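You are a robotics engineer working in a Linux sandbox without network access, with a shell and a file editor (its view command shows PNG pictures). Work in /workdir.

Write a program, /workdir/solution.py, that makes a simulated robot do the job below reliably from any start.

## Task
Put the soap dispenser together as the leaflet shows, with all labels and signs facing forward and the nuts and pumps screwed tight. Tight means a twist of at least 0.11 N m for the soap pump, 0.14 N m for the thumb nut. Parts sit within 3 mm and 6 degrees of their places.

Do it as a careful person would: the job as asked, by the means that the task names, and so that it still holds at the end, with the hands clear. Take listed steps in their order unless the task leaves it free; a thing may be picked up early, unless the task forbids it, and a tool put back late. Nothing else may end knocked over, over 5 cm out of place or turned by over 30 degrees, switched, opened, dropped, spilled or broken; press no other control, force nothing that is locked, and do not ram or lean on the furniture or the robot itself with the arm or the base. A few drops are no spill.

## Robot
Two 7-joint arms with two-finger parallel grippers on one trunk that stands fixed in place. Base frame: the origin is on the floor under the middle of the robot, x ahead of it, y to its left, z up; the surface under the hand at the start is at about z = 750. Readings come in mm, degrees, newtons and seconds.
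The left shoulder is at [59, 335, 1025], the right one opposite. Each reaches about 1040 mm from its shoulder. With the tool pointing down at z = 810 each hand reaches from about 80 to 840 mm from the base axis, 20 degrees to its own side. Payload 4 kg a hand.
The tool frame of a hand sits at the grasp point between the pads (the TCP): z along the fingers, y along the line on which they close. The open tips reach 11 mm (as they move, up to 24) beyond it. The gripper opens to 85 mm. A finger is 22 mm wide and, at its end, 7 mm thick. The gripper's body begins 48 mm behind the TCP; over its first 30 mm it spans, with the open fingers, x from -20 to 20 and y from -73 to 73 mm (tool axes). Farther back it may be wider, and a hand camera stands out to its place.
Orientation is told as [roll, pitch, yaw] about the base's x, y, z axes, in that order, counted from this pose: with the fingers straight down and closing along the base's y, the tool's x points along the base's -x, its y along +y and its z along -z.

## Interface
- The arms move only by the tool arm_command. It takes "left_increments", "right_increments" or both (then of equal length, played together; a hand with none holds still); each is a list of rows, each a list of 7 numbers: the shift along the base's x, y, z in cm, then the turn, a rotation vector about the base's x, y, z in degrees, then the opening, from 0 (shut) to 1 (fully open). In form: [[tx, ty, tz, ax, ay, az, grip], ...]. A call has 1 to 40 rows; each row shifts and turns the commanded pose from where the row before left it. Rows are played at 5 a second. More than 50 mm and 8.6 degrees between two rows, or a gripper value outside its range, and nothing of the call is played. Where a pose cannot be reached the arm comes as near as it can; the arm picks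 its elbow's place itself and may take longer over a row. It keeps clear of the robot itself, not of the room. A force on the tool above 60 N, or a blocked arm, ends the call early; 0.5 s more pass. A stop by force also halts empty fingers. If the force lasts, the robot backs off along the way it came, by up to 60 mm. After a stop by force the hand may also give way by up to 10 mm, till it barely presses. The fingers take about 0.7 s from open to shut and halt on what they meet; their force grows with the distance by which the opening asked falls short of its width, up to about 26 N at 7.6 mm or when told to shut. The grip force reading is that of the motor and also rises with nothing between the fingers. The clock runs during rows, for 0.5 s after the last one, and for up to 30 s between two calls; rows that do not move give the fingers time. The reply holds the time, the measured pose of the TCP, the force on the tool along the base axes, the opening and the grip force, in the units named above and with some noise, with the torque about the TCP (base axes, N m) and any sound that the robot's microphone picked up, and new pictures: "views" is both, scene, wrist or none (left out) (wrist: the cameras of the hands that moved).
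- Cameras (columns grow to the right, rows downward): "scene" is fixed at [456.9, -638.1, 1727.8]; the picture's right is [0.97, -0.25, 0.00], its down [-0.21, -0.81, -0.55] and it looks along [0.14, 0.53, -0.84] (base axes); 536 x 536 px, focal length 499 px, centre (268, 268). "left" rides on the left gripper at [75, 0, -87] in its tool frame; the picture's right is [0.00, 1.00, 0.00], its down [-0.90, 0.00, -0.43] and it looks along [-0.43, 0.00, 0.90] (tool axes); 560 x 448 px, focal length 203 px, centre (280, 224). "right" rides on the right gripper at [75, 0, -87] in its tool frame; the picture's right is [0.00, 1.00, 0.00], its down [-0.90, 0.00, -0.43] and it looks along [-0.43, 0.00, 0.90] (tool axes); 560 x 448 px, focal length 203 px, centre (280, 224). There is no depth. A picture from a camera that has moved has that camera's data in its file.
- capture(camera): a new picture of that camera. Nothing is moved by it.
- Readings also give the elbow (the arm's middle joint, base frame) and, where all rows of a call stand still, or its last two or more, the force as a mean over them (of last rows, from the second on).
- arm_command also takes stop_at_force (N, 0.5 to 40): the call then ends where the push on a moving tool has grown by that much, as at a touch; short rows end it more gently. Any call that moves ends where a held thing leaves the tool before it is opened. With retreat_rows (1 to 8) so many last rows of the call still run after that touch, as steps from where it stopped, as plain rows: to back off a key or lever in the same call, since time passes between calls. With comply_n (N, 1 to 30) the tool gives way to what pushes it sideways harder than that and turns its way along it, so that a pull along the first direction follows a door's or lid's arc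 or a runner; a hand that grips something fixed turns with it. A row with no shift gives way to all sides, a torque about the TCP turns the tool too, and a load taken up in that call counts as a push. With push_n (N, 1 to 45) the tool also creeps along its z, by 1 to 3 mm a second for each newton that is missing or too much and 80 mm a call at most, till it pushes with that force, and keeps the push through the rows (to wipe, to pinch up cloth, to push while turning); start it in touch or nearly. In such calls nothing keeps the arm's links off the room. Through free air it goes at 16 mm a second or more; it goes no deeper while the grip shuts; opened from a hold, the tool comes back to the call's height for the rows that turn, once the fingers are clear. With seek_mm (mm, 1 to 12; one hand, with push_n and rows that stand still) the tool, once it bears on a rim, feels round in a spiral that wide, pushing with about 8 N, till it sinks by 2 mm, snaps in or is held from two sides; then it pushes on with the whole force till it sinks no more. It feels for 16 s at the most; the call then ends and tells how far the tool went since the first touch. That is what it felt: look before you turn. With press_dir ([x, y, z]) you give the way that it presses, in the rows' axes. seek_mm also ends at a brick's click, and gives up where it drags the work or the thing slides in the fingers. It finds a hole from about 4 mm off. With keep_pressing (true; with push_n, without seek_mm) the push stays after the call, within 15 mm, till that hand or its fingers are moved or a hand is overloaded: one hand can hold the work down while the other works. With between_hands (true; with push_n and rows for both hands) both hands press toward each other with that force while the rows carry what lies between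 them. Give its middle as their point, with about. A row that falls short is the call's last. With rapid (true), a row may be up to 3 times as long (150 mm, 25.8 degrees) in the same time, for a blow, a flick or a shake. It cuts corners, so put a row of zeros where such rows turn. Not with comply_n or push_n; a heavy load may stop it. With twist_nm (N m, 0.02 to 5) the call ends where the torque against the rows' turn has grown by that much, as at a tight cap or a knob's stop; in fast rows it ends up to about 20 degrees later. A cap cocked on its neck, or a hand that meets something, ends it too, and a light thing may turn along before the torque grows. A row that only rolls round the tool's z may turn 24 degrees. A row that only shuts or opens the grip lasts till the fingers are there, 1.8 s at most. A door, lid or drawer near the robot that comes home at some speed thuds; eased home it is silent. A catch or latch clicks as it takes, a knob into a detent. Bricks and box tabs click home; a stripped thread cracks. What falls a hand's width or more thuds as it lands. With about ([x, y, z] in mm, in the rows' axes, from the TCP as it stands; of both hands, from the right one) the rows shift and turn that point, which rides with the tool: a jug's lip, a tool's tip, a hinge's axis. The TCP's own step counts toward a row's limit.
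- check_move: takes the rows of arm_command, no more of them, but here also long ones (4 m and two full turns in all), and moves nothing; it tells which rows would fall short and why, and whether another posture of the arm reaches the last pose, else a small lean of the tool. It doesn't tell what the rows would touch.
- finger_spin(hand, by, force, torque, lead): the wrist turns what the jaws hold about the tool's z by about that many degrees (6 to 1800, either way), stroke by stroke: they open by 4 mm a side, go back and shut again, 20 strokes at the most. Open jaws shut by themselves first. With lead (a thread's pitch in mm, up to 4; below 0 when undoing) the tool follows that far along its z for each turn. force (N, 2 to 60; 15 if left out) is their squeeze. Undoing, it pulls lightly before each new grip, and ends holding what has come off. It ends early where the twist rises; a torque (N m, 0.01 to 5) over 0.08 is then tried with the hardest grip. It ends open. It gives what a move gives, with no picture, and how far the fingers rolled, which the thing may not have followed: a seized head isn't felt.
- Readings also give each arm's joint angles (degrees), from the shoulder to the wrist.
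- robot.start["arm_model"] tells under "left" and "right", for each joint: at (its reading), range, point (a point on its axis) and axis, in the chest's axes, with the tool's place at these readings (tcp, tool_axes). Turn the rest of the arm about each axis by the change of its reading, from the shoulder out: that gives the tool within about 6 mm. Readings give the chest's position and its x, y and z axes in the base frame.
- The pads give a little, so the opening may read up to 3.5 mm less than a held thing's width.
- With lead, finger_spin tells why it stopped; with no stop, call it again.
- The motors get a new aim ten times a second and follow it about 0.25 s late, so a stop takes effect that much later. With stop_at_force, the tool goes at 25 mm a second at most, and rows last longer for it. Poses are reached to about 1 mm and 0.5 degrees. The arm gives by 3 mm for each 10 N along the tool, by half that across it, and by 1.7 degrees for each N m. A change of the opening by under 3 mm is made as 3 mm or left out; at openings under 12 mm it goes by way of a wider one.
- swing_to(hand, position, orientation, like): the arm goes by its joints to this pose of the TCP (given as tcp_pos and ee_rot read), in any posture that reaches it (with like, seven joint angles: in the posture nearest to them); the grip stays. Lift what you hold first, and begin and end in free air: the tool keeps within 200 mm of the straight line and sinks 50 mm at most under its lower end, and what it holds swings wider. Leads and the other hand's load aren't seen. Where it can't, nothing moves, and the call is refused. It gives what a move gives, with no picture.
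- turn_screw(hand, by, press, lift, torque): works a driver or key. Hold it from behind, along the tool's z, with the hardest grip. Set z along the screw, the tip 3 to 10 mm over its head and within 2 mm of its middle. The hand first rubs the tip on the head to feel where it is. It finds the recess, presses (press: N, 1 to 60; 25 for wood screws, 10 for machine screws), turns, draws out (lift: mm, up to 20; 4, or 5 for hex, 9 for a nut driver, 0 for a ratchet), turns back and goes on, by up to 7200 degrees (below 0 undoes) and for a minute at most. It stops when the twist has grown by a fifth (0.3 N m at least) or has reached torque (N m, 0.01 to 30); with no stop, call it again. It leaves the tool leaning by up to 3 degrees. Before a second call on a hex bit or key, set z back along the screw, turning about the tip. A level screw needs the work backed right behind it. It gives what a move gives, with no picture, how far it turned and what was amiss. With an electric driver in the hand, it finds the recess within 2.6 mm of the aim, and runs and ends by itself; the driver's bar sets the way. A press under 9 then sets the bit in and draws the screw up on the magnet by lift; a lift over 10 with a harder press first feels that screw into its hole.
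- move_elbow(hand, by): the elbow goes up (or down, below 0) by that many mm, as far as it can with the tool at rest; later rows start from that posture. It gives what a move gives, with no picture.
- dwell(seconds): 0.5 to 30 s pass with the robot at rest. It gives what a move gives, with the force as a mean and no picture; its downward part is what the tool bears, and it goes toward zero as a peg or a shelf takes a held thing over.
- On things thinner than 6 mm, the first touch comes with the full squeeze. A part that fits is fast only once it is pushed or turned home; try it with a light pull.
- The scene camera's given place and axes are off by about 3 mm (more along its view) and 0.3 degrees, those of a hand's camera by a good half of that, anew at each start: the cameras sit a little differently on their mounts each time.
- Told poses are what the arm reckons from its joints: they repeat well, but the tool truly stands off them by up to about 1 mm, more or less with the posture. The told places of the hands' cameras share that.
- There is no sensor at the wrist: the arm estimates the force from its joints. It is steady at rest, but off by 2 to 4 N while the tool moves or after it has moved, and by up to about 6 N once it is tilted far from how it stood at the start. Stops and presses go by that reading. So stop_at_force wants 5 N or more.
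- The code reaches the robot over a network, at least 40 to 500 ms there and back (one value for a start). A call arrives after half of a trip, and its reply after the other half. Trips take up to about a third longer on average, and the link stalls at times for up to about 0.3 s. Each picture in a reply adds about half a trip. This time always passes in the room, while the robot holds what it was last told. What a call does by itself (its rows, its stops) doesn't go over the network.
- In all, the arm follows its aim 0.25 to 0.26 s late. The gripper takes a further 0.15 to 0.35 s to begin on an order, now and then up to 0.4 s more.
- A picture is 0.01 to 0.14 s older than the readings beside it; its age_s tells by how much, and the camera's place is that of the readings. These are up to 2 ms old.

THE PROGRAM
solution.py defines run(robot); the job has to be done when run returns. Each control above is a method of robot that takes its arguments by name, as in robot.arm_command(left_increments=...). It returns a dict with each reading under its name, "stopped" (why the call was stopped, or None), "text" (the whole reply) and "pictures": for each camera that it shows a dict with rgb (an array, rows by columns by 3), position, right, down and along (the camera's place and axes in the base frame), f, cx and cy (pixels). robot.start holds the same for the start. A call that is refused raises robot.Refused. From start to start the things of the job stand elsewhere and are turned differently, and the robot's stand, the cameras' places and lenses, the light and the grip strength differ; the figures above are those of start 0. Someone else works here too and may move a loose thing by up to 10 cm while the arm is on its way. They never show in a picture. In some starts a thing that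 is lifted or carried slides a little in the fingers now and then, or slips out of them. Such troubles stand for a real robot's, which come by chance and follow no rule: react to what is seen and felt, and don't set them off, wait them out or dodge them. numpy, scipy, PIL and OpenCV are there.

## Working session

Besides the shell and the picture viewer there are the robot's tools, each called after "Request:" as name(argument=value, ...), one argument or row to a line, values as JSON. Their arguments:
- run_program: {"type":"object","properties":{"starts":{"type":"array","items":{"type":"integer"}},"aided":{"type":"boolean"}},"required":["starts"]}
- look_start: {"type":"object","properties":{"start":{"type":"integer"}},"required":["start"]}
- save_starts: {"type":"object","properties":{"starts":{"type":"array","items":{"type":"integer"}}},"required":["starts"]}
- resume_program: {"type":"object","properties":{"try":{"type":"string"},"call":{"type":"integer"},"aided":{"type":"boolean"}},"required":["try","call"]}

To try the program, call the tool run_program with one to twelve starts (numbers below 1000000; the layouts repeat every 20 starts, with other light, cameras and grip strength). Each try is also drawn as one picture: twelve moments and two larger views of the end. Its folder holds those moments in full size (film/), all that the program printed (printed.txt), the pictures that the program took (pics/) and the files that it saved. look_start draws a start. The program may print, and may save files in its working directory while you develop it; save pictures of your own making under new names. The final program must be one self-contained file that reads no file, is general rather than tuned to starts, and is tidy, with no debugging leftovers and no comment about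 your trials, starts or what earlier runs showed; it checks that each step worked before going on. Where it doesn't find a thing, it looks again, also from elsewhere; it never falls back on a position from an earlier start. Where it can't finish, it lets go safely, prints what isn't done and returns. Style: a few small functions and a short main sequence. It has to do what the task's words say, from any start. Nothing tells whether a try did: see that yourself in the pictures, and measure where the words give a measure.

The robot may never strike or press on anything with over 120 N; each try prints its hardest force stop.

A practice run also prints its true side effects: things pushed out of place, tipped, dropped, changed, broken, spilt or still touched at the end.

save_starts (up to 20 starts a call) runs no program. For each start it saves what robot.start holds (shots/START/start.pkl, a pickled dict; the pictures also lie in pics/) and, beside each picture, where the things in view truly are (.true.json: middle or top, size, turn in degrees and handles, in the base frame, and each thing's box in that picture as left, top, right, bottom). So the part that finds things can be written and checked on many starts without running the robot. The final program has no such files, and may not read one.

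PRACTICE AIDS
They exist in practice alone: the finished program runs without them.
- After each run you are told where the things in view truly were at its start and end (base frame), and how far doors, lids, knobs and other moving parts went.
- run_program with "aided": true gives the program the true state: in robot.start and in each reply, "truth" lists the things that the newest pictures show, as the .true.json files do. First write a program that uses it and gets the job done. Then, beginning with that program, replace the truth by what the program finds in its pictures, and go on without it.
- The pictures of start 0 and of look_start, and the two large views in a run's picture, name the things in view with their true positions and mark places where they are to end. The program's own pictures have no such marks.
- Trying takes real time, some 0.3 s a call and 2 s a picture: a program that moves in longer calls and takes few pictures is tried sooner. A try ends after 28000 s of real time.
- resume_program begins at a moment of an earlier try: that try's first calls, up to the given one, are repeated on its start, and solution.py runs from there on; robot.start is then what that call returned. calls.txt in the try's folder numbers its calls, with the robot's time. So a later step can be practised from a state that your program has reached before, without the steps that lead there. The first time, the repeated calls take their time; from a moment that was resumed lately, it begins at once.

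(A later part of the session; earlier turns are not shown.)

```bash
cd /workdir && cat src/d_* src/e_*
```

```text
# ---------------------------------------------------------------- finding

def evidence(views, colour, z):
    """A map in 4 mm cells of what the views agree on at one height: a colour, or else edges as complex squares."""
    total, count = 0, 0.7
    for view in views:
        layer = view.from_above(view.tint(colour) if colour else np.log(view.light[..., 1] + 0.01), z)
        if not colour:
            across, along = np.gradient(layer)
            layer = (across + 1j * along) ** 2 / (across ** 2 + along ** 2 + 0.004)
        clear = cv2.erode(view.from_above(view.clear, z), np.ones((3, 3))) > 0.99
        total, count = total + clear * layer, count + np.float32(clear)
    return np.pad(gaussian_filter(total / count, 1.2 if colour else 1.6).reshape(CELLS[0], 2, -1, 2).mean((1, 3)), 64)


def template(thing, rest):
    """What a resting thing should show, as (point, colour, weight): its edges, its colour inside and none around."""
    points, along = thing.shape.outline(apply(inv(rest), (0, -50, 500)))
    points, heading = apply(rest, points), along @ rest[:3, :3].T @ (1, -1j, 0)
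    spread = shuffled(np.unique(np.c_[points // 5, abs(heading.real) > 0.7], axis=0, return_index=True)[1])
    chosen = np.r_[spread[abs(heading[spread].real) > 0.7][:80], spread[abs(heading[spread].imag) > 0.45][:60]]
    terms = [(points[k], None, -(heading[k] / abs(heading[k])) ** 2 / len(chosen)) for k in chosen]
    if thing.colour:
        for points, weight in (thing.core, 1), (thing.halo, -1.15):
            points = [point for point in apply(rest, points) if point[2] > 0]
            terms += [(point, thing.colour, weight / len(points)) for point in points]
    return terms


def sweep(thing, rest, yaws, views):
    """Tries a resting thing all over the table, or around where it was, and yields its likeliest poses."""
    scores, layer = np.zeros((len(yaws), *CELLS), np.float32), lru_cache(None)(partial(evidence, views))
    cells = CORNER + 4 * np.indices(CELLS).transpose(1, 2, 0)
    if thing.loose:
        scores[:, np.min([norm(cells - shoulder[:2], axis=2) for shoulder in SHOULDERS.values()], 0) > 770] = -np.inf
    if thing.pose is not None:
        scores[:, norm(cells - thing.pose[:2, 3], axis=2) > 170] = -np.inf
    for point, colour, weight in template(thing, rest):
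        for score, turn in zip(scores, np.exp(1j * np.radians(yaws))):
            cell = complex(*point[:2]) * turn / 4 + 64 + 64j
            window = layer(colour, TABLE + round(point[2] / 6) * 6)[round(cell.real):, round(cell.imag):]
            score += (window[:CELLS[0], :CELLS[1]] * (weight if colour else complex(weight / turn ** 2))).real
    for _ in range(thing.tries):
        k, i, j = np.unravel_index(scores.argmax(), scores.shape)
        yield frame((*cells[i, j], TABLE)) @ spin(yaws[k]) @ rest
        scores[abs(wrap(np.array(yaws) - yaws[k])) < 25, max(i - 4, 0):i + 5, max(j - 4, 0):j + 5] = -np.inf


def contrast(part, pose, views, others):
    """How much more of its colour shows on a part than on the bare table around it."""
    inside, outside, core = [[0]], [[0] * 20], apply(pose, part.core)
    for view in views:
        eye = view.camera[:3, 3]
        rays = apply(pose, part.halo) - eye
        behind = eye + rays * (TABLE - eye[2]) / np.minimum(rays[:, 2:], -1)
        inside.append(view.probe(view.tint(part.colour), core, others))
        outside.append(view.probe(view.tint(part.colour), behind, [*others, (part.shape, pose)]))
    return np.concatenate(inside).mean() - np.concatenate(outside).mean()


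def judge(thing, guess, views, others):
    """Fits a thing near a guess in each of its stances. Returns the quality and the pose of the best."""
    options = []
    for start, sway, favour in thing.stances(guess):
        share, pose = fit(thing.shape, start, views, others, frame(apply(start, thing.middle)), sway)
        options.append((share + favour, (share, pose)))
    share, pose = best(options)[1]
    if thing.loose:
        core = apply(pose, thing.core)
        share *= all((shape.distance(apply(inv(at), core)) < 0).mean() < 0.25 for shape, at in others)
    return share * (np.clip(contrast(thing, pose, views, others) / 0.6, 0, 1) if thing.colour else 1), pose


def marking(part, pose, views, others):
    """From -1 to 1, whether a part's label, text or hole shows where it should; 0 if that side is out of sight."""
    votes, weights, others = [0], [0.3], [*others, (part.shape, pose)]
    for view in views:
        sight = apply(inv(pose), view.camera[:3, 3]) - part.mark.mean(0)
        mark, plain = (view.probe(view.rgb, apply(pose, points), others).min(1) for points in (part.mark, part.plain))
        if min(len(mark), len(plain)) > 3:
            votes.append(np.clip(np.log((mark.mean() + 0.02) / (np.median(plain) + 0.02)) / part.boldness - 1, -1, 1))
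            weights.append(max(sight @ part.facing / norm(sight) - 0.3, 0) * (300 / norm(sight)) ** 2)
    return np.average(votes, weights=weights)


# ---------------------------------------------------------------- the parts

GREEN = ((88, 0.22, 0.15), (168, 2, 9))
ORANGE = ((12, 0.47, 0.3), (35, 2, 9))
PURPLE = ((252, 0.2, 0.15), (340, 2, 9))
GOLD = ((36, 0.44, 0.2), (62, 2, 9))
BLACK = ((-9, -1, -1), (369, 0.35, 0.6))

Grip = namedtuple("Grip", "pose width opening cost")


class Target(namedtuple("Target", "base place cost")):
    @property
    def pose(self):
        return self.base.pose @ self.place


def grips(middle, depth, width, slack, yaws, tilts=(0,), cost=0, aside=0):
    """Poses of the tool on a part, its finger tips reaching by a depth beyond a middle point."""
    return [Grip(frame(middle) @ spin(yaw) @ frame(turn=(0, 180 + tilt, 0))
                 @ frame((aside * np.sign(tilt), 0, depth - finger_tip(width))), width, width + slack, cost + abs(tilt) / 20)
            for yaw in yaws for tilt in tilts]


def slants(*angles):
    return [*angles, *(-angle for angle in angles)]


class Thing:
    """Something on the table. It may ride on a base, and then moves with it."""
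    loose, middle, tries, rests = False, (0, 0, 0), 2, [(frame(), range(0, 360, 3))]

    def __init__(self, name, shape, colour=None):
        self.name, self.shape, self.colour = name, shape, colour
        self.pose, self.base, self.tightened = None, None, False

    def expected(self):
        return [] if self.pose is None else [self.pose]

    def stances(self, guess):
        """The ways to fit the thing near a guess: the first pose, how far it may sway, and how much it is favoured."""
        return [(guess, (6, 6, 0.001, 0.001, 0.001, 6), 0)]


class Part(Thing):
    """A part: its place on the stand, how deep it slides in, and how high it rests there until it is screwed down."""
    loose, tries, label, turns, thread = True, 4, (0, 0), [0], 0
    holders, places, leans = [], [], []
    mark, plain, facing, boldness = np.zeros((1, 3)), np.zeros((1, 3)), (0, 0, 1), 1
    play, sidestep = (2, 0.3, 1, 0.5, 3, 0.5), 0

    def __init__(self, name, colour, stand, place, store):
        super().__init__(name, self.shape, colour)
        self.stand, self.place, self.store, self.origin, self.stop = stand, frame(place), store, None, None
        points = shuffled(grid(*map(steps, self.shape.cloud.min(0) - 12, self.shape.cloud.max(0) + 12, [2] * 3)))
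        distance, bare = self.shape.distance(points), (points[:, 2] < self.label[0]) | (points[:, 2] > self.label[1])
        self.core, self.halo = points[bare & (abs(distance + 2) < 1.5)][:60], points[abs(distance - 9) < 3][:90]

    def seats(self):
        """The holders on its store and, once it has been handled, its place on the stand."""
        holders = [self.store.pose @ holder for holder in self.holders if self.store.pose is not None]
        return holders + [self.stand.pose @ self.place] * (self.origin is not None)

    def expected(self):
        return super().expected() or [lifted(seat, z) for seat in self.seats() for z in {0, self.thread}]

    def stances(self, guess):
        stances = [(guess, (5, 5, 2, 9, 9, 6), 0), (levelled(guess, self.middle), (6, 6, 2, 0.001, 0.001, 6), 0.07)]
        for seat in self.seats():
            shift, turn = between(frame(), levelled(inv(seat) @ guess, self.middle))
            if norm(shift) < self.thread + 8 and guess[2, 2] > 0.9:
                height, yaw = (shift[2], turn[2]) if self.thread else (0, round(turn[2] / 90) * 90)
                play = (1, 6) if self.thread else (0.1, 0.2)
                stances.append((lifted(seat, height) @ spin(yaw), (0.15, 0.15, play[0], 0.01, 0.01, play[1]), 0.13))
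        return stances

    def offset(self):
        """How far the part is shifted and turned from its place, in the stand's axes."""
        return between(self.place, inv(self.stand.pose) @ self.pose)

    def in_place(self):
        """Whether the part sits in its place, screwed down or not."""
        shift, turn = self.offset()
        if self.thread:
            return norm(shift[:2]) < 5 and -5 < shift[2] < self.thread + 4 and self.pose[2, 2] > 0.97
        return norm(shift) < 3 and self.pose[2, 2] > 0.995 and min(abs(wrap(turn[2] - yaw)) for yaw in self.turns) < 20

    def lookalikes(self, pose):
        """The poses that are easily mistaken for one another."""
        return [pose]

    def targets(self):
        return [Target(self.stand, lifted(self.place, self.thread) @ spin(turn), 0) for turn in self.turns]

    def spots(self):
        """Where the part can be put down on its store in order to be taken anew, the more upright the better."""
        yield from (Target(self.store, holder @ spin(yaw), 0) for holder in self.holders for yaw in (0, 180))
        now, twist = norm(tipping(self.pose[:3, 2], UP)), np.degrees(np.arctan2(*self.pose[2, :2]))
        for (x, y), lean, yaw in product(self.places, {min(lean, now) for lean in self.leans}, range(-180, 180, 45)):
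            pose = spin(yaw) @ frame(turn=(lean, 0, 0)) @ spin(twist) @ frame(np.negative(self.middle))
            height = 8 - apply(pose, self.shape.corners)[:, 2].min()
            yield Target(self.store, frame((x, y, height)) @ pose, (lean > 45) * (lean + abs(yaw) / 4) / 4)


class Bottle(Part):
    shape, middle, depth, label = BOTTLE, (0, 0, 67), 22, (36, 96)
    rests = [(frame((0, 0, 4)), range(0, 90, 10)), (frame((0, 52, 27), (90, 0, 0)), range(0, 360, 10))]
    grips = (grips((0, 0, 120), 11, 24, 16, range(0, 360, 15))
             + grips((0, 0, 82), 12, 48, 12, range(0, 360, 90), slants(30, 45, 60, 75), 2)
             + [grip for z, depth in product((25, 45, 65, 90), (5, -7))
                for grip in grips((0, 0, z), depth, 48, 10, range(0, 360, 90), slants(75, 90, 105), 5 - depth / 4)])
    places, leans = grid((-75, 0, 75), (0, 50)), (0, 90)
    mark, plain = (grid(steps(-15, 15, 5), [-24], zs) for zs in ((50, 58, 66, 74, 82), (30, 34, 97)))
    facing, boldness, play = (0, -1, 0), 0.25, (2, 0.3, 1, 0.5, 3, 3)

    def lookalikes(self, pose):
        return [pose @ spin(angle) for angle in range(0, 360, 90)]


class Plate(Part):
    shape, middle, depth, turns = PLATE, (0, 0, 4), 29, [0, 180]
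    sidestep = 95
    rests = [(frame((0, 0, z)), range(0, 180, 3)) for z in (20, 3)]
    grips = grips((0, 0, 4), 5, 44, 14, (0, 180))


class Nut(Part):
    shape, middle, depth, turns = NUT, (0, 0, 7), 1, range(0, 360, 45)
    thread, lead, sweep, overhang, excess, doubt, press = 6.5, 1, 230, 0, 400, 900, 22
    rests, places, leans = [(frame((0, 0, z)), [0]) for z in (0, 8)], grid((-70, 0, 70), [-60]), (0, 35, 90, 112)
    grips = (grips((0, 0, 7), 4.5, 22, 12, range(0, 360, 10))
             + grips((0, 0, 7), 2, 22, 10, range(0, 360, 10), slants(*range(15, 181, 15)), 1, 5)
             + grips((0, 0, 7), 4.5, 22, 10, range(0, 360, 10), slants(60, 75, 90, 105), -1, 2))
    mark, plain = grid((-1, 0, 1), (-1, 0, 1), [0]), grid((-5, 5), (-5, -3, 3, 5), [0])
    facing, boldness = (0, 0, -1), -0.2

    def lookalikes(self, pose):
        turns = [frame(), frame(turn=(180, 0, 0))] + [spin(yaw) @ frame(turn=(86, 0, 0)) for yaw in range(0, 360, 30)]
        return [pose] + [frame(apply(pose, self.middle)) @ turn @ frame(np.negative(self.middle)) for turn in turns]

    def angle_left(self):
        return 360 * self.offset()[0][2] / self.lead

    def targets(self):
        return super().targets() if self.pose[2, 2] > 0.98 else []


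class Pump(Part):
    shape, middle, depth, holders = PUMP, (0, 0, 20), 101, [frame((x, 40, 118)) for x in (-70, 0, 70)]
    thread, lead, sweep, overhang, excess, doubt, press = 6, 3, 180, 55, 35, 15, 0
    rests = [(frame((0, 0, 16), (0, 98 * k, 0)), range(0, 360, 10)) for k in (-1, 1)]
    grips = (grips((0, 0, 9), 7, 32, 14, (90, 270))
             + grips((0, 0, 9), 7, 32, 14, (60, 75, 105, 120, 240, 255, 285, 300), cost=1)
             + grips((0, 0, 10), 3, 32, 14, range(0, 360, 15), slants(30, 45, 60), 2))
    play = (2, 0.3, 1, 0.5, 3, 3)

    def lookalikes(self, pose):
        return [pose @ spin(angle) for angle in range(0, 360, 20)]

    def angle_left(self):
        """The thread has whole turns, so the height tells how many are left and the spout tells the rest."""
        shift, turn = self.offset()
        rest = 0 if self.stop is None else turn[2] - self.stop
        return rest + 360 * round(shift[2] / self.lead - rest / 360)


class Sign(Part):
    shape, middle, depth, holders = SIGN, (0, 0, 14), 8, [frame((x, -75, 8)) for x in (-72, 0, 72)]
    rests = [(frame((0, 14, z), (90, 0, 0)), range(0, 180, 10)) for z in (2, 10)]
    grips = grips((0, 0, 18), 4, 52, 6, (90, 270), [0, *slants(24, 30, 45, 60)])
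    mark, plain = (grid(steps(-16, 16, 2), [-2], zs) for zs in ((17, 18, 19), (12, 13, 23, 24)))
    facing, boldness = (0, -1, 0), 0.36

    def lookalikes(self, pose):
        return [pose, pose @ spin(180)]
```

```bash
cd /workdir && cat src/f_* src/g_*
```

```text
# ---------------------------------------------------------------- moving

SAFE = 950
DOWN = frame(turn=(0, 180, 0))
STILL = np.zeros(6)


def upright(position, yaw):
    return frame(position) @ spin(yaw) @ DOWN


def attitude(tool):
    """A tool's pose as six numbers: its position, how it leans, and its yaw."""
    lean = tipping(-UP, tool[:3, 2])
    level = frame(turn=-lean) @ tool
    return np.r_[tool[:3, 3], lean[:2], np.degrees(np.arctan2(-level[0, 1], level[1, 1]))]


class Arm:
    """One arm with its camera, and the part that it holds."""

    def __init__(self, robot, side):
        self.robot, self.side, self.sign = robot, side, 1 if side == "left" else -1
        self.shoulder, self.mount, self.white = SHOULDERS[side], MOUNT, None
        self.aim, self.opening, self.part, self.hold, self.width = frame(), 85, None, None, 0
        self.read(robot.start)

    def read(self, reply):
        position, angles, self.gap, joints = (
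            reply[f"{self.side}_{name}"] for name in ("tcp_pos", "ee_rot", "finger_gap", "joint angles"))
        self.tool = frame(position, Rotation.from_euler("xyz", angles, degrees=True).as_rotvec(degrees=True)) @ DOWN
        self.reply, self.roll = reply, -self.sign * joints[6]
        if reply.get("stopped") or max(apart(self.aim, self.tool)) > 2:
            self.aim = self.tool
        if self.part:
            self.part.pose = self.tool @ self.hold
        if self.part and self.gap < self.width - 5:
            self.part.pose, self.part = None, None
            raise Trouble("it slipped out of the fingers")
        return reply.get("stopped")

    def posture(self, tool):
        """About how the wrist would be rolled and bent at a pose, and how far from the shoulder it would be."""
        wrist = apply(tool, (0, 0, -310)) - self.shoulder
        stretch, ahead = norm(wrist), unit(wrist)
        along, above = (421 ** 2 - 314 ** 2 + stretch ** 2) / (2 * stretch), unit(UP - ahead * ahead[2])
        outward = 0.99 * above + 0.14 * self.sign * unit(np.array([-ahead[1], ahead[0], 0]))
        forearm = unit(wrist - along * ahead - np.sqrt(max(421 ** 2 - along ** 2, 0)) * outward) @ tool[:3, :3]
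        return np.degrees(np.arctan2(forearm[1], forearm[0])), np.degrees(np.arccos(forearm[2])), stretch

    def strain(self, tool):
        """How awkward a pose is for the arm; endless if it is out of reach."""
        roll, bend, stretch = self.posture(tool)
        if bend < 108 and 255 < stretch < 712 and tool[1, 3] * self.sign > -290:
            return (roll / 150) ** 4 + ((stretch - 490) / 200) ** 2
        return np.inf

    def rolled(self, position, roll):
        """The upright pose at which the wrist has a given roll."""
        return upright(position, roll - self.posture(upright(position, 0))[0])

    def lowest(self, tool):
        """The lowest point of the hand and of what it holds."""
        points = hand_shape(round(self.gap), True).corners
        points = apply(tool, np.r_[points, apply(self.hold, self.part.shape.corners)] if self.part else points)
        return points[points[:, 2] < points[:, 2].min() + 1].mean(0)

    def aloft(self, tool, height=SAFE):
        return lifted(tool, max(height - self.lowest(tool)[2], 0))

    def eased(self, tool):
        """A pose that is too far off is leant towards the shoulder, about its lowest point."""
        pivot = self.lowest(tool)
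        while self.posture(tool)[2] > 714 and tool[2, 2] < -0.3:
            axis = unit(np.cross(apply(tool, (0, 0, -310)) - pivot, self.shoulder - pivot))
            tool = frame(pivot, 0.5 * axis) @ frame(-pivot) @ tool
        return tool

    def play(self, rows, **options):
        """Plays rows of shifts and turns, and tells why they were stopped, if they were."""
        for batch in (rows[first:first + 40] for first in range(0, len(rows), 40)):
            for row in batch:
                self.aim = moved(self.aim, row[:3], row[3:])
            batch = [np.r_[row[:3] / 10, row[3:], self.opening / 85].tolist() for row in batch]
            if stopped := self.read(self.robot.arm_command(**{f"{self.side}_increments": batch}, **options)):
                return stopped

    def follow(self, poses, pace=48, **options):
        """Moves through poses and tells whether a touch ended that early."""
        rows, at = [], self.aim
        for pose in map(self.eased, poses):
            shift, turn = between(at, pose)
            count = int(max(norm(shift) / pace, norm(turn) / 8.4)) + 1
            rows, at = rows + [np.r_[shift, turn] / count] * count, pose
        blocked = bool(self.play(rows + [STILL], **options)) or max(apart(self.tool, at)) > (5 if options else 15)
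        if blocked and not options:
            raise Trouble("the arm fell short")
        self.aim = moved(self.aim, *(0.3 * miss for miss in between(self.aim, self.tool)))
        return blocked

    def lower(self, tool, pace=5):
        """Goes to a pose from straight above, and tells whether it touched something first."""
        heights = steps(max(self.tool[2, 3] - tool[2, 3], 0), 0, 25)
        return self.follow([lifted(tool, z) for z in heights], pace, stop_at_force=8)

    def feel(self):
        """Presses down lightly and feels around for an opening."""
        self.play([STILL] * 2, push_n=8, seek_mm=5, press_dir=[0, 0, -1])
        self.aim = self.tool

    def check_hold(self, view):
        """Learns how the held part sits in the fingers, if a picture shows that it has slid."""
        part, tool = self.part, self.tool
        share = fit(part.shape, part.pose, [view], [], tool, (0.2, 0.2, 0.2, 0.01, 0.01, 0.01))[0]
        options = [(share + 0.08, part.pose)]
        for drop, tilt in product((0, 3, 6, 10), (0, -3, 3, -7, 7)) if share < 0.6 else ():
            guess = lifted(tool @ frame(turn=(0, tilt, 0)) @ self.hold, -drop)
            share, pose = fit(part.shape, guess, [view], [], tool, part.play)
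            options.append((share - 0.006 * (drop + abs(tilt)), pose))
        part.pose = best(options)[1]
        self.hold = inv(tool) @ part.pose
        view.load = [(part.shape, part.pose)]

    def rise(self, height=SAFE):
        if (rest := height - self.lowest(self.tool)[2]) > 5:
            self.follow([lifted(self.aim, z) for z in steps(0, rest, 45)[1:]])

    def travel(self, goal):
        """Goes up, and over everything to above a pose, turning the way round that the wrist allows."""
        self.rise()
        if abs(wrap(self.roll - self.posture(self.tool)[0])) > 25:
            self.unwind()
        start, change = attitude(self.tool), attitude(self.aloft(goal)) - attitude(self.tool)

        def route(turn):
            span = np.r_[change[:5], turn]
            ways = start + np.outer(steps(0, 1, 1 / max(norm(span[:3]) / 45, norm(span[3:]) / 8, 1)), span)
            return [self.aloft(frame(way[:3], (*way[3:5], 0)) @ spin(way[5]) @ DOWN) for way in ways]

        rolls = np.unwrap([self.roll, *(self.posture(tool)[0] for tool in route(wrap(change[5])))], period=360)
        self.follow(route(wrap(change[5]) - 360 * int(rolls[-1] / 195))[1:])

    def unwind(self):
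        """Swings into the usual posture, with the elbow up."""
        self.rise(SAFE + 60)
        angles = Rotation.from_matrix((self.tool @ DOWN)[:3, :3]).as_euler("xyz", degrees=True)
        like = [0, 20, 0, 80, 0, 80, -self.sign * float(self.posture(self.tool)[0])]
        with suppress(self.robot.Refused):
            self.read(self.robot.swing_to(hand=self.side, position=self.tool[:3, 3].tolist(), orientation=angles.tolist(), like=like))

    def park(self):
        spot = upright((430, 510 * self.sign, 1110), 180)
        if apart(self.tool, spot)[0] > 10:
            self.travel(spot)
            self.unwind()

    def set_fingers(self, opening):
        self.opening = opening
        self.play([STILL] * 2)


# ---------------------------------------------------------------- the table

SURE, ENOUGH = 0.55, 0.42
Plan = namedtuple("Plan", "arm grip target")


def crowding(tool, opening, cloud):
    """What it costs to bring the hand straight down past a cloud of points; endless if it would hit one."""
    hand, cost = hand_shape(opening, True), 0
    corners = apply(tool, hand.corners)
    if corners[:, 2].min() < TABLE + 0.5:
        return np.inf
    points = apply(inv(tool), cloud[((cloud > corners.min(0) - 15) & (cloud < corners.max(0) + (15, 15, 999))).all(1)])
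    for margin, price in (12, 0.5), (6, 1), (3, 2), (1.5, 3), (0, 25), (-2.5, np.inf):
        points = points[hand.hides(apply(inv(tool), tool[:3, 3] - 1e5 * UP), points, margin)]
        cost += price if len(points) else 0
    return cost


class Bench:
    """Both arms, and what is known of the things on the table."""

    def __init__(self, robot):
        self.arms = [Arm(robot, side) for side in ("left", "right")]
        self.active, self.refused = None, robot.Refused
        self.stand = stand = Thing("stand", STAND)
        board, rack, self.rest = Thing("refill board", BOARD), Thing("pump board", RACK), Thing("plate rest", REST)
        kinds = ("shampoo", GREEN, -70), ("conditioner", ORANGE, 0), ("body wash", PURPLE, 70)
        self.plate = Plate("lock plate", None, stand, (0, 16, 118), self.rest)
        self.parts = [*(Bottle(f"{kind} refill", colour, stand, (x, 16, 12), board) for kind, colour, x in kinds),
                      self.plate,
                      Nut("left thumb nut", GOLD, stand, (-125, 16, 126), rack),
                      Nut("right thumb nut", GOLD, stand, (125, 16, 126), rack),
                      *(Pump(f"{kind} pump", BLACK, stand, (x, 16, 132), rack) for kind, _, x in kinds),
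                      *(Sign(f"{kind} sign", colour, stand, (x, -35, 12), board) for kind, colour, x in kinds)]
        self.things = [self.stand, board, rack, Thing("leaflet", LEAFLET), *self.parts, self.rest]

    def others(self, *skipped):
        held = [arm.part for arm in self.arms]
        return [(thing.shape, thing.pose) for thing in self.things if thing.pose is not None and thing not in (*skipped, *held)]

    def cloud(self, *skipped):
        """Points on the tops of the things."""
        points = np.concatenate([np.zeros((0, 3))] + [apply(pose, shape.cloud) for shape, pose in self.others(*skipped)])
        points = points[np.argsort(-points[:, 2])]
        return points[np.unique(points[:, :2] // 0.7 @ (1e4, 1), return_index=True)[1]]

    def move(self, thing, pose):
        for rider in self.parts:
            if rider.base is thing and rider.pose is not None:
                rider.pose = pose @ inv(thing.pose) @ rider.pose
        thing.pose = pose

    def use(self, arm):
        self.arms[arm.sign > 0].park()
        self.active = arm
        return arm

    def park(self):
        for arm in self.arms:
            arm.park()
        return True

    def look(self, arm):
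        arm.play([STILL], views="wrist")
        view = View(arm, arm.reply["pictures"][arm.side])
        if arm.part:
            arm.check_hold(view)
        return view

    def look_from(self, arm, tool, opening=85):
        self.use(arm).rise()
        arm.opening = opening
        arm.travel(tool)
        if arm.tool[2, 3] > tool[2, 3] + 10 and arm.lower(tool):
            raise Trouble("something is in the way")
        return self.look(arm)

    def in_sight(self, thing, views):
        """Whether enough of a thing should show for a fit."""
        count = sum(len(view.contour(thing.shape, thing.pose, self.others(thing))[0]) for view in views)
        return count > (25 if thing.loose else 100)

    def find(self, thing, views):
        """Fits a thing where it is expected or else anywhere on the table, and tells whether it was found."""
        others = self.others(thing)
        quality, pose = best(judge(thing, guess, views, others) for guess in thing.expected())
        if quality < SURE and not thing.tightened:
            rival = best(judge(thing, guess, views, others) for rest in thing.rests for guess in sweep(thing, *rest, views))
            quality, pose = rival if rival[0] > quality + 0.06 else (quality, pose)
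        if quality > ENOUGH:
            self.move(thing, pose)
        return quality > ENOUGH

    def orient(self, part, views):
        """Picks the likeliest of a part's lookalike poses, and tells whether it is clearly the one."""
        others = self.others(part)
        options = [judge(part, pose, views, others) for pose in part.lookalikes(part.pose)]
        options = [(quality + 0.25 * marking(part, pose, views, others) - 0.02 * (apart(pose, part.pose)[1] > 12), pose)
                   for quality, pose in options]
        merit, part.pose = best(options)
        facing = part.pose[:3, :3] @ part.facing
        return merit > best([option for option in options if option[1][:3, :3] @ part.facing @ facing < 0.5])[0] + 0.1

    def overview(self):
        views = []
        for arm in self.arms:
            own = [self.look_from(arm, upright((x, y * arm.sign, 1060), yaw * arm.sign))
                   for x, y, yaw in ((450, 120, 90), (540, 260, 180), (450, 330, 270))]
            table = grid(steps(330, 600, 10), steps(-200, 150, 10), [TABLE])
            arm.white = np.median(np.concatenate([view.probe(view.rgb, table, []) for view in own]), 0)
            views += own
        return views

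    def calibrate(self, arm):
        views = [self.look_from(arm, arm.rolled(self.stand.pose[:3, 3] + 225 * UP, roll * arm.sign), opening)
                 for roll, opening in ((120, 85), (0, 50), (-120, 20))]
        calibrate(arm, self.stand, views, self.others(self.stand))

    def survey(self):
        """Looks over the whole table and finds everything that is not on the stand yet."""
        views = self.overview()
        if not self.find(self.stand, views):
            raise Trouble("the stand is not to be seen")
        for arm in self.arms[::-1]:
            if arm.mount is MOUNT:
                self.calibrate(arm)
        self.find(self.stand, views)
        for thing in self.things[1:-1]:
            if thing.base is not self.stand and not self.find(thing, views):
                thing.pose = None
        for part in self.parts:
            if part.base is not self.stand and part.pose is not None:
                self.orient(part, views)
                self.seat(part)
        if self.rest.pose is None and self.plate.pose is not None:
            self.rest.pose = lifted(self.plate.pose, TABLE - self.plate.pose[2, 3])
        return True

    def seat(self, part):
        """Notes what a part stands on."""
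        points = apply(part.pose, part.shape.cloud)
        touched = (base for base in (self.stand, part.store)
                   if base.pose is not None and base.shape.distance(apply(inv(base.pose), points)).min() < 2.5)
        part.base = self.stand if part.in_place() else next(touched, None)

    def vantages(self, part):
        """Poses from which to see a part from all round: first from safely above, then from as low as there is room."""
        middle, cloud = apply(part.pose, part.middle), self.cloud()
        arm = min(self.arms, key=lambda arm: arm.posture(upright(middle, 0))[2] - 80 * (arm is self.active))
        for rolls, heights in ((110, -110, 0), [975]), ((-50, 50, 145, -145, 0), steps(middle[2] + 70, 975, 30)):
            for roll in rolls:
                side = arm.rolled(middle, roll * arm.sign) @ frame((60, 0, 0))
                tools = (arm.eased(lifted(side, height - middle[2])) for height in heights)
                if (tool := next((tool for tool in tools if crowding(tool, 85, cloud) == 0), None)) is not None:
                    yield arm, tool

    def inspect(self, part):
        """Looks at a part from around it until it is clear how it lies. Tells whether it was there."""
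        views = []
        for arm, tool in self.vantages(part):
            views.append(self.look_from(arm, tool))
            if len(views) > 1:
                if not all(self.find(thing, views) for thing in (part.base, part) if thing):
                    return False
                if self.orient(part, views):
                    break
        self.seat(part)
        return len(views) > 1

    def search(self, part):
        """Looks for a part from close by, all over the table."""
        for arm, y, x in product(self.arms[::-1], (430, 260, 90), (620, 380)):
            views = [self.look_from(arm, arm.rolled((x, y * arm.sign, 990), roll)) for roll in (90, -90)]
            if self.find(part, views) and self.inspect(part):
                return True

    def locate(self, part):
        """Makes sure of where a part is, and searches for it if it has gone."""
        if part.pose is None or not (self.inspect(part) or part.tightened):
            part.pose, part.base = None, None
            self.survey()
            if not (part.pose is not None and self.inspect(part) or self.search(part)):
                raise Trouble("it is nowhere to be seen")

    def easiest(self, part, pose, targets):
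        """What it costs at the least to bring a part from a pose to one of some targets, and the plan for that."""
        cloud = self.cloud(part)

        def room(grip, at):
            return crowding(at @ grip.pose, grip.opening, np.r_[cloud, apply(at, part.shape.cloud)])

        options, least, easiest = [], np.inf, None
        for arm, grip in product(self.arms, part.grips if targets else []):
            if (cost := grip.cost + arm.strain(pose @ grip.pose)) < np.inf and (cost := cost + room(grip, pose)) < np.inf:
                options += [(cost + to.cost + arm.strain(to.pose @ grip.pose), Plan(arm, grip, to)) for to in targets]
        for cost, plan in sorted(options, key=lambda option: option[0]):
            if cost < least and (cost := cost + room(plan.grip, plan.target.pose)) < least:
                least, easiest = cost, plan
        return least, easiest

    def plan(self, part):
        """How to bring a part to its place, or else to a free spot from which that is easier."""
        cost, plan = self.easiest(part, part.pose, part.targets())
        if cost > 25 and part.store.pose is not None:
            nearby, spots = self.cloud(part, part.store), []
            for spot in part.spots():
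                back = inv(spot.pose)
                taken = part.shape.hides(apply(back, spot.pose[:3, 3] - 1e5 * UP), apply(back, nearby), 12).any()
                if not taken and max(apart(spot.pose, part.pose)) > 15:
                    spots.append(spot._replace(cost=self.easiest(part, spot.pose, part.targets())[0]) if part.holders else spot)
            detour, other = self.easiest(part, part.pose, spots)
            plan = other if detour + 10 < cost else plan
        if not plan:
            raise Trouble("there is no room to take it")
        return plan
```

```bash
cd /workdir && cat src/h_*; cat build.sh; cat dev/debug.py; cat dev/ed.py; cat dev/sum.sh dev/seg.sh
```

```text
# ---------------------------------------------------------------- the job

def home_in(bench, arm, thing, place, height):
    """Brings the hand to a height above a place on a thing, watching that thing on the way. Returns the tool's goal."""
    hold, sidestep = (lambda: arm.hold, arm.part.sidestep) if arm.part else (frame, 0)
    for _ in range(4 if arm.part else 1):
        views = []
        for side, raised in (sidestep, arm.aloft), (-sidestep, partial(lifted, height=height)):
            before = thing.pose
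            views.append(bench.look_from(arm, raised(before @ place @ inv(hold()) @ frame((0, side, 0))), arm.opening))
            if bench.in_sight(thing, views) and not bench.find(thing, views):
                raise Trouble(f"the {thing.name} is not where it was")
            if max(apart(before, thing.pose, place[:3, 3])) > 8:
                break
        else:
            return thing.pose @ place @ inv(hold())
    raise Trouble(f"the {thing.name} has been moved")


def approach(bench, arm, part, grip, guide):
    """Brings the open hand closely over a part, steering by the part itself or by its base. Returns the tool's goal."""
    bench.use(arm).set_fingers(grip.opening)
    tool, top = part.pose @ grip.pose, apply(part.pose, part.shape.corners)[:, 2].max()
    return home_in(bench, arm, guide, inv(guide.pose) @ tool, top + 15 - arm.lowest(tool)[2])


def grasp(arm, goal, grip):
    if arm.lower(goal) and arm.tool[2, 3] > goal[2, 3] + 2.5:
        raise Trouble("the fingers met something")
    arm.set_fingers(0)
    if abs(arm.gap - grip.width) > 3.5:
        arm.set_fingers(grip.opening)
        raise Trouble("the fingers did not close on it")


def pick(bench, arm, part, grip):
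    grasp(arm, approach(bench, arm, part, grip, part), grip)
    arm.hold = inv(arm.tool) @ part.pose
    arm.hold[1, 3] -= apply(arm.hold, part.middle)[1]
    arm.part, arm.width, part.origin, part.base = part, arm.gap, part.pose, None
    arm.follow([lifted(arm.aim, part.depth + 6)], 8)


def let_go(arm, opening):
    arm.part = None
    arm.set_fingers(opening)
    arm.follow([lifted(arm.aim, 25)], 8)


def insert(arm, goal, feels):
    """Lowers the held part to its goal, feeling for the way in where it catches. Tells whether it got there."""
    enough = goal[2, 3] + min(2 + arm.part.depth / 4, 4.5)
    arm.lower(lifted(goal, -7), 2.5)
    while (height := arm.tool[2, 3]) > enough and (feels := feels - 1) >= 0:
        arm.feel()
        if arm.tool[2, 3] > height - 1.5:
            break
        arm.lower(lifted(arm.tool, goal[2, 3] - 7 - arm.tool[2, 3]), 2.5)
    return arm.tool[2, 3] <= enough


def put(bench, arm, part, grip, target):
    for feels in range(3):
        if insert(arm, home_in(bench, arm, target.base, target.place, part.depth + 12), feels):
            part.base, part.stop = target.base, None
            return let_go(arm, grip.opening)
    raise Trouble("it does not go in")


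def recover(arm):
    """Sets a held part down where it was taken, or else just lets go, and clears off."""
    if arm.part:
        goal = arm.part.origin @ inv(arm.hold)
        arm.travel(goal)
        arm.lower(lifted(goal, -10))
    if arm.opening == 0:
        let_go(arm, min(arm.gap + 12, 85))
    arm.rise()


def roll(arm, angle, lead=0):
    """Turns the tool clockwise about its own axis, following a thread."""
    count, axis = int(abs(angle) / 22) + 1, arm.aim[:3, 2]
    if arm.play([np.r_[axis * lead / 360, axis] * angle / count] * count + [STILL]):
        raise Trouble("the turn was stopped")


def clinch(arm, top, force):
    """Turns a nut on with the shut finger tips pressed on its top, which twists harder than a grip can."""
    arm.set_fingers(0)
    roll(arm, arm.posture(arm.tool)[0] - 70)
    arm.follow([upright(top + (finger_tip(0) + 3) * UP, attitude(arm.aim)[5])], 8)
    if arm.play([STILL] * 5, push_n=force) or arm.play([np.r_[0, 0, 0, -10 * UP]] * 14 + [STILL], push_n=force):
        raise Trouble("the last turn was stopped")
    arm.rise()


def screw(bench, part):
    """Turns a part down its thread stroke by stroke, and on until the fingers slip on it."""
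    angle, yaw = max(part.angle_left(), 0), part.offset()[1][2]
    _, arm, grip = best((-abs(arm.posture(part.pose @ grip.pose)[0]) / 300 - arm.strain(arm.rolled(part.pose[:3, 3], 0)), arm, grip)
                        for arm, grip in product(bench.arms, part.grips) if not grip.cost)
    position = approach(bench, arm, part, grip, bench.stand)[:3, 3]
    position[2] = apply(bench.stand.pose @ part.place, grip.pose[:3, 3])[2] + 1
    part.stop, angle = yaw - angle, angle + part.excess
    part.pose = bench.stand.pose @ part.place @ spin(part.stop)
    while angle > 0:
        grasp(arm, upright(position, attitude(arm.aim)[5]), grip)
        stroke = min(angle, max(arm.posture(arm.tool)[0] + part.sweep / 2, 10))
        roll(arm, stroke, part.lead)
        arm.set_fingers(grip.opening)
        if (angle := angle - stroke) > 0:
            arm.follow([lifted(arm.aim, part.overhang)])
            roll(arm, -part.sweep)
    let_go(arm, grip.opening)
    if part.press:
        clinch(arm, apply(part.pose, part.shape.corners[:, 2].max() * UP), part.press)
    part.tightened = True


def advance(bench, part):
    """Looks how far a part has got and does the next thing for it. Tells whether it was finished already."""
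    bench.locate(part)
    if not (part.tightened or part.in_place()):
        arm, grip, target = bench.plan(part)
        pick(bench, arm, part, grip)
        put(bench, arm, part, grip, target)
    elif part.thread and not (part.tightened and abs(part.angle_left()) < part.doubt):
        screw(bench, part)
    else:
        return True


def persist(bench, name, step):
    """Repeats a step until it reports success or has gone wrong three times, and clears off in between."""
    troubles = 0
    for _ in range(8):
        try:
            for arm in bench.arms:
                recover(arm)
            if step():
                return True
        except (Trouble, bench.refused) as trouble:
            print(f"{name}: {trouble}")
            if (troubles := troubles + 1) == 3:
                break
    return False


def assemble(bench):
    """Works through the leaflet's steps; within a step a stubborn part waits for the others. Returns what is left."""
    waiting = list(bench.parts)
    for kind in Bottle, Plate, Nut, Pump, Sign:
        for part in 4 * bench.parts:
            if isinstance(part, kind) and part in waiting and persist(bench, part.name, partial(advance, bench, part)):
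                waiting.remove(part)
        if any(isinstance(part, kind) for part in waiting):
            break
    return waiting


def run(robot):
    bench = Bench(robot)
    waiting = assemble(bench) if persist(bench, "survey", bench.survey) else bench.parts
    persist(bench, "parking", bench.park)
    print("Not done: " + ", ".join(part.name for part in waiting) if waiting else "The dispenser is complete.")
#!/bin/bash
cd /workdir; cat src/[a-h]_*.py > solution.py
for f in "$@"; do cat dev/$f.py >> solution.py; done
python3 -m py_compile solution.py && rm -rf __pycache__; wc -l solution.py


# ================================================================ DEV WRAPPER
import time as _time, pickle as _pickle, traceback as _tb
np.set_printoptions(precision=1, suppress=True, linewidth=200)
_L = open('debug.txt', 'w'); _S = dict(t=0, n=0, truth={}, bench=None, looks=[], calls=[])
def _log(*a): print(f"[{_S['n']} {_S['t']:.0f}s]", *a, file=_L, flush=True)
def _p(T):
    if T is None: return 'None'
    return '%.1f,%.1f,%.1f y%.1f t%.1f' % (*T[:3, 3], np.degrees(np.arctan2(T[1, 0], T[0, 0])), np.degrees(np.arccos(np.clip(T[2, 2], -1, 1))))
def _tool(a): return '%s %.1f,%.1f,%.1f lean %.0f,%.0f yaw %.0f' % (a.side[0], *attitude(a.tool)) + ' roll %.0f/%.0f' % (a.roll, a.posture(a.tool)[0])
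_MID = {STAND: (0, 0, 67.5), BOTTLE: (0, 0, 67.5), PLATE: (0, 0, 4), NUT: (0, 0, 7), PUMP: (0, -7.5, -26), SIGN: (0, 0, 14), BOARD: (0, 0, 8), RACK: (0, 0, 59), LEAFLET: (0, 0, 133), REST: (0, 0, 10)}
def _err(thing, pose=None):
    pose = thing.pose if pose is None else pose
    if pose is None: return ''
    key = 'soap pump' if thing.shape is PUMP else 'thumb nut' if thing.shape is NUT else thing.name
    c = apply(pose, _MID[thing.shape]); T = [t for t in _S['truth'] if key in t['name']]
    if not T: return ''
    t = min(T, key=lambda t: norm(c - t['centre']))
    return 'ERR %s y%.0f T%d' % (c - t['centre'], wrap(np.degrees(np.arctan2(pose[1, 0], pose[0, 0])) - t['yaw']), t['tilt'])
class _Robot:
    def __init__(s, r): s.r = r; s.start = r.start; s.Refused = r.Refused
    def __getattr__(s, name):
        def call(**kw):
            try: r = getattr(s.r, name)(**kw)
            except s.r.Refused as e: _log('REFUSED', name, e); raise
            _S['n'] += 1; _S['t'] = r.get('time', _S['t'])
            if r.get('pictures'): _S['truth'] = r.get('truth', [])
            side = kw.get('hand') or ('left' if 'left_increments' in kw else 'right')
            extra = [l[:170] for l in r['text'].split('\n') if l and not l.startswith(('left_', 'right_', 'chest', 'time', 'stopped', 'strokes')) and 'allow a turn' not in l and 'picture' not in l]
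            if r.get('stopped') or extra: _log('   >', name, side[0], (r.get('stopped') or '')[:100], *extra, r.get(side + '_tcp_pos'), 'F', r.get(side + '_ft_force'), r.get(side + '_ft_torque'), 'gap', r.get(side + '_finger_gap'))
            _S['calls'].append((_S['n'], name, side, {k: v for k, v in r.items() if k.startswith(side) or k in ('time', 'stopped')}))
            return r
        return call
def _wrap(owner, name, before=None, after=None):
    get = owner.get if isinstance(owner, dict) else lambda n: getattr(owner, n)
    f = get(name)
    def g(*a, **k):
        if before: before(*a, **k)
        t0 = _time.process_time(); r = f(*a, **k); _S['cpu'] = _time.process_time() - t0
        if after: after(r, *a, **k)
        return r
    owner.__setitem__(name, g) if isinstance(owner, dict) else setattr(owner, name, g)
_G = globals(); _Q = []
_wrap(_G, 'judge', after=lambda r, *a: _Q.append(r[0]))
_M = []
_wrap(_G, 'marking', after=lambda r, *a: _M.append(r))
_wrap(Bench, '__init__', after=lambda r, b, *a: _S.update(bench=b))
_wrap(Bench, 'find', lambda *a: _Q.clear(), lambda r, b, t, v: _log('  find', t.name, len(v), 'v', r, 'q %.2f/%.2f n%d' % (_Q[0] if _Q else 0, max(_Q, default=0), len(_Q)), _p(t.pose), _err(t), '%.1fs' % _S['cpu']))
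_wrap(Bench, 'orient', lambda *a: (_Q.clear(), _M.clear()), lambda r, b, t, v: len(_Q) > 1 and _log('  orient', t.name, r, ' '.join('%.0f/%.0f' % (100 * q, 10 * m) for q, m in zip(_Q, _M)), _p(t.pose), _err(t)))
def _after_look(v, b, a):
    _S['looks'].append(dict(n=_S['n'], side=a.side, tool=a.tool, gap=a.gap, mount=a.mount, white=a.white, held=a.part and a.part.name, hold=a.hold, before=_S['hold'], poses={t.name: t.pose for t in b.things}, truth=_S['truth']))
    if a.part:
        d = between(_S['hold'], a.hold); _log(' look', _tool(a), *(('HOLD change', *d) if norm(d[0]) > .01 else ()), 'held', _err(a.part))
    else: _log(' look', _tool(a))
_wrap(Bench, 'look', lambda b, a: _S.update(hold=a.hold), _after_look)
_wrap(Bench, 'plan', after=lambda r, b, p: _log('PLAN', p.name, r[0].side, 'grip', attitude(r[1].pose), 'to', r[2].base.name, _p(r[2].place), 'rolls %.0f %.0f' % (r[0].posture(p.pose @ r[1].pose)[0], r[0].posture(r[2].pose @ r[1].pose)[0]), '%.1fs' % _S['cpu']))
_wrap(Part, 'in_place', after=lambda r, p: _log('IN_PLACE', p.name, r, *p.offset(), 'left %.0f' % p.angle_left() if p.thread and r else ''))
_wrap(Bench, 'survey', lambda b: _log('SURVEY'))
_wrap(Arm, 'unwind', lambda a: _log(' unwind', _tool(a), a.reply[a.side + '_joint angles']), lambda r, a: _log('     ->', _tool(a), a.reply[a.side + '_joint angles']))
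_wrap(_G, 'pick', after=lambda r, b, a, p, g: _log(' picked', p.name, _tool(a), 'gap', a.gap))
_wrap(_G, 'let_go', lambda a, o: _log(' let go', _tool(a), a.part and _p(inv(_S['bench'].stand.pose) @ a.part.pose)))
_wrap(_G, 'screw', lambda b, p: _log('SCREW', p.name), lambda r, b, p: _log(' screwed', _tool(b.active)))
_wrap(_G, 'clinch', lambda a, t, f: _log(' clinch', t))
_wrap(_G, 'persist', lambda b, n, *a: (_log('=====', n), _S.setdefault('marks', {}).update({_S['n']: _state(b, n)})), lambda r, b, n, *a: _log('===== done', n, r))
_wrap(_G, 'insert', lambda a, g, n: _log(' insert goal %.1f,%.1f,%.1f' % tuple(g[:3, 3]), 'aim err', *between(a.aim, a.tool)), lambda r, a, g, n: _log(' inserted', r, *between(g, a.tool)))
def _state(b, name):
    return dict(name=name, arms=[{k: getattr(a, k) for k in ('mount', 'white', 'opening')} for a in b.arms],
                things=[dict({k: v for k, v in vars(t).items() if k in ('pose', 'origin', 'stop', 'tightened')}, base=t.base and t.base.name) for t in b.things])
def _trouble(self, *a):
    Exception.__init__(self, *a); _log('TROUBLE', *a, '@', '<'.join(f.name for f in _tb.extract_stack()[::-1][1:9] if f.name not in ('g', '<listcomp>', '<genexpr>')))
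Trouble.__init__ = _trouble
_run = run
def run(robot):
    try: _run(_Robot(robot))
    except BaseException:
        _log(_tb.format_exc()); print(_tb.format_exc()[-500:])
    finally:
        _log('END cpu %.0f' % _time.process_time()); _pickle.dump(dict(looks=_S['looks'], calls=_S['calls'], marks=_S.get('marks')), open('looks.pkl', 'wb'))
import glob
def sub(key,*pairs):
    p=glob.glob(f'/workdir/src/{key}_*.py')[0] if len(key)==1 else key; s=open(p).read()
    for a,b in zip(pairs[::2],pairs[1::2]):
        assert s.count(a)==1,(s.count(a),a)
        s=s.replace(a,b)
    open(p,'w').write(s)
def cut(key,a,b,new):
    p=glob.glob(f'/workdir/src/{key}_*.py')[0] if len(key)==1 else key; s=open(p).read()
    assert s.count(a)==1,(s.count(a),a)
    i=s.index(a); j=s.index(b,i+1) if b else len(s)
    open(p,'w').write(s[:i]+new+s[j:])
#!/bin/bash
# compact view of a run's log
for d in "$@"; do echo "## $d"; grep -hE "TROUBLE|REFUSED|SURVEY|Error|HOLD|OFFSET|inserted False|done .* False|END|    > |${X:-zzzz}" /workdir/runs/$d/debug.txt | grep -v "changed by as much\|fingers rolled" | cut -c1-${W:-200}; done
#!/bin/bash
# seg.sh run from to
awk -F'[][ ]' -v a=$2 -v b=$3 '$2>=a && $2<=b' /workdir/runs/$1/debug.txt | sed 's/stopped in row \([0-9]*\) ([a-z]* hand): the force on the tool changed by as much as was asked; the commanded/touch row \1/; s/stopped in row \([0-9]*\) ([a-z]* hand): the torque grew by the amount asked; the commanded pose is now the mea[a-z]*/twist row \1/; s/arm_command //' | grep -v "unwind\|     ->" | cut -c1-${4:-190}
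```

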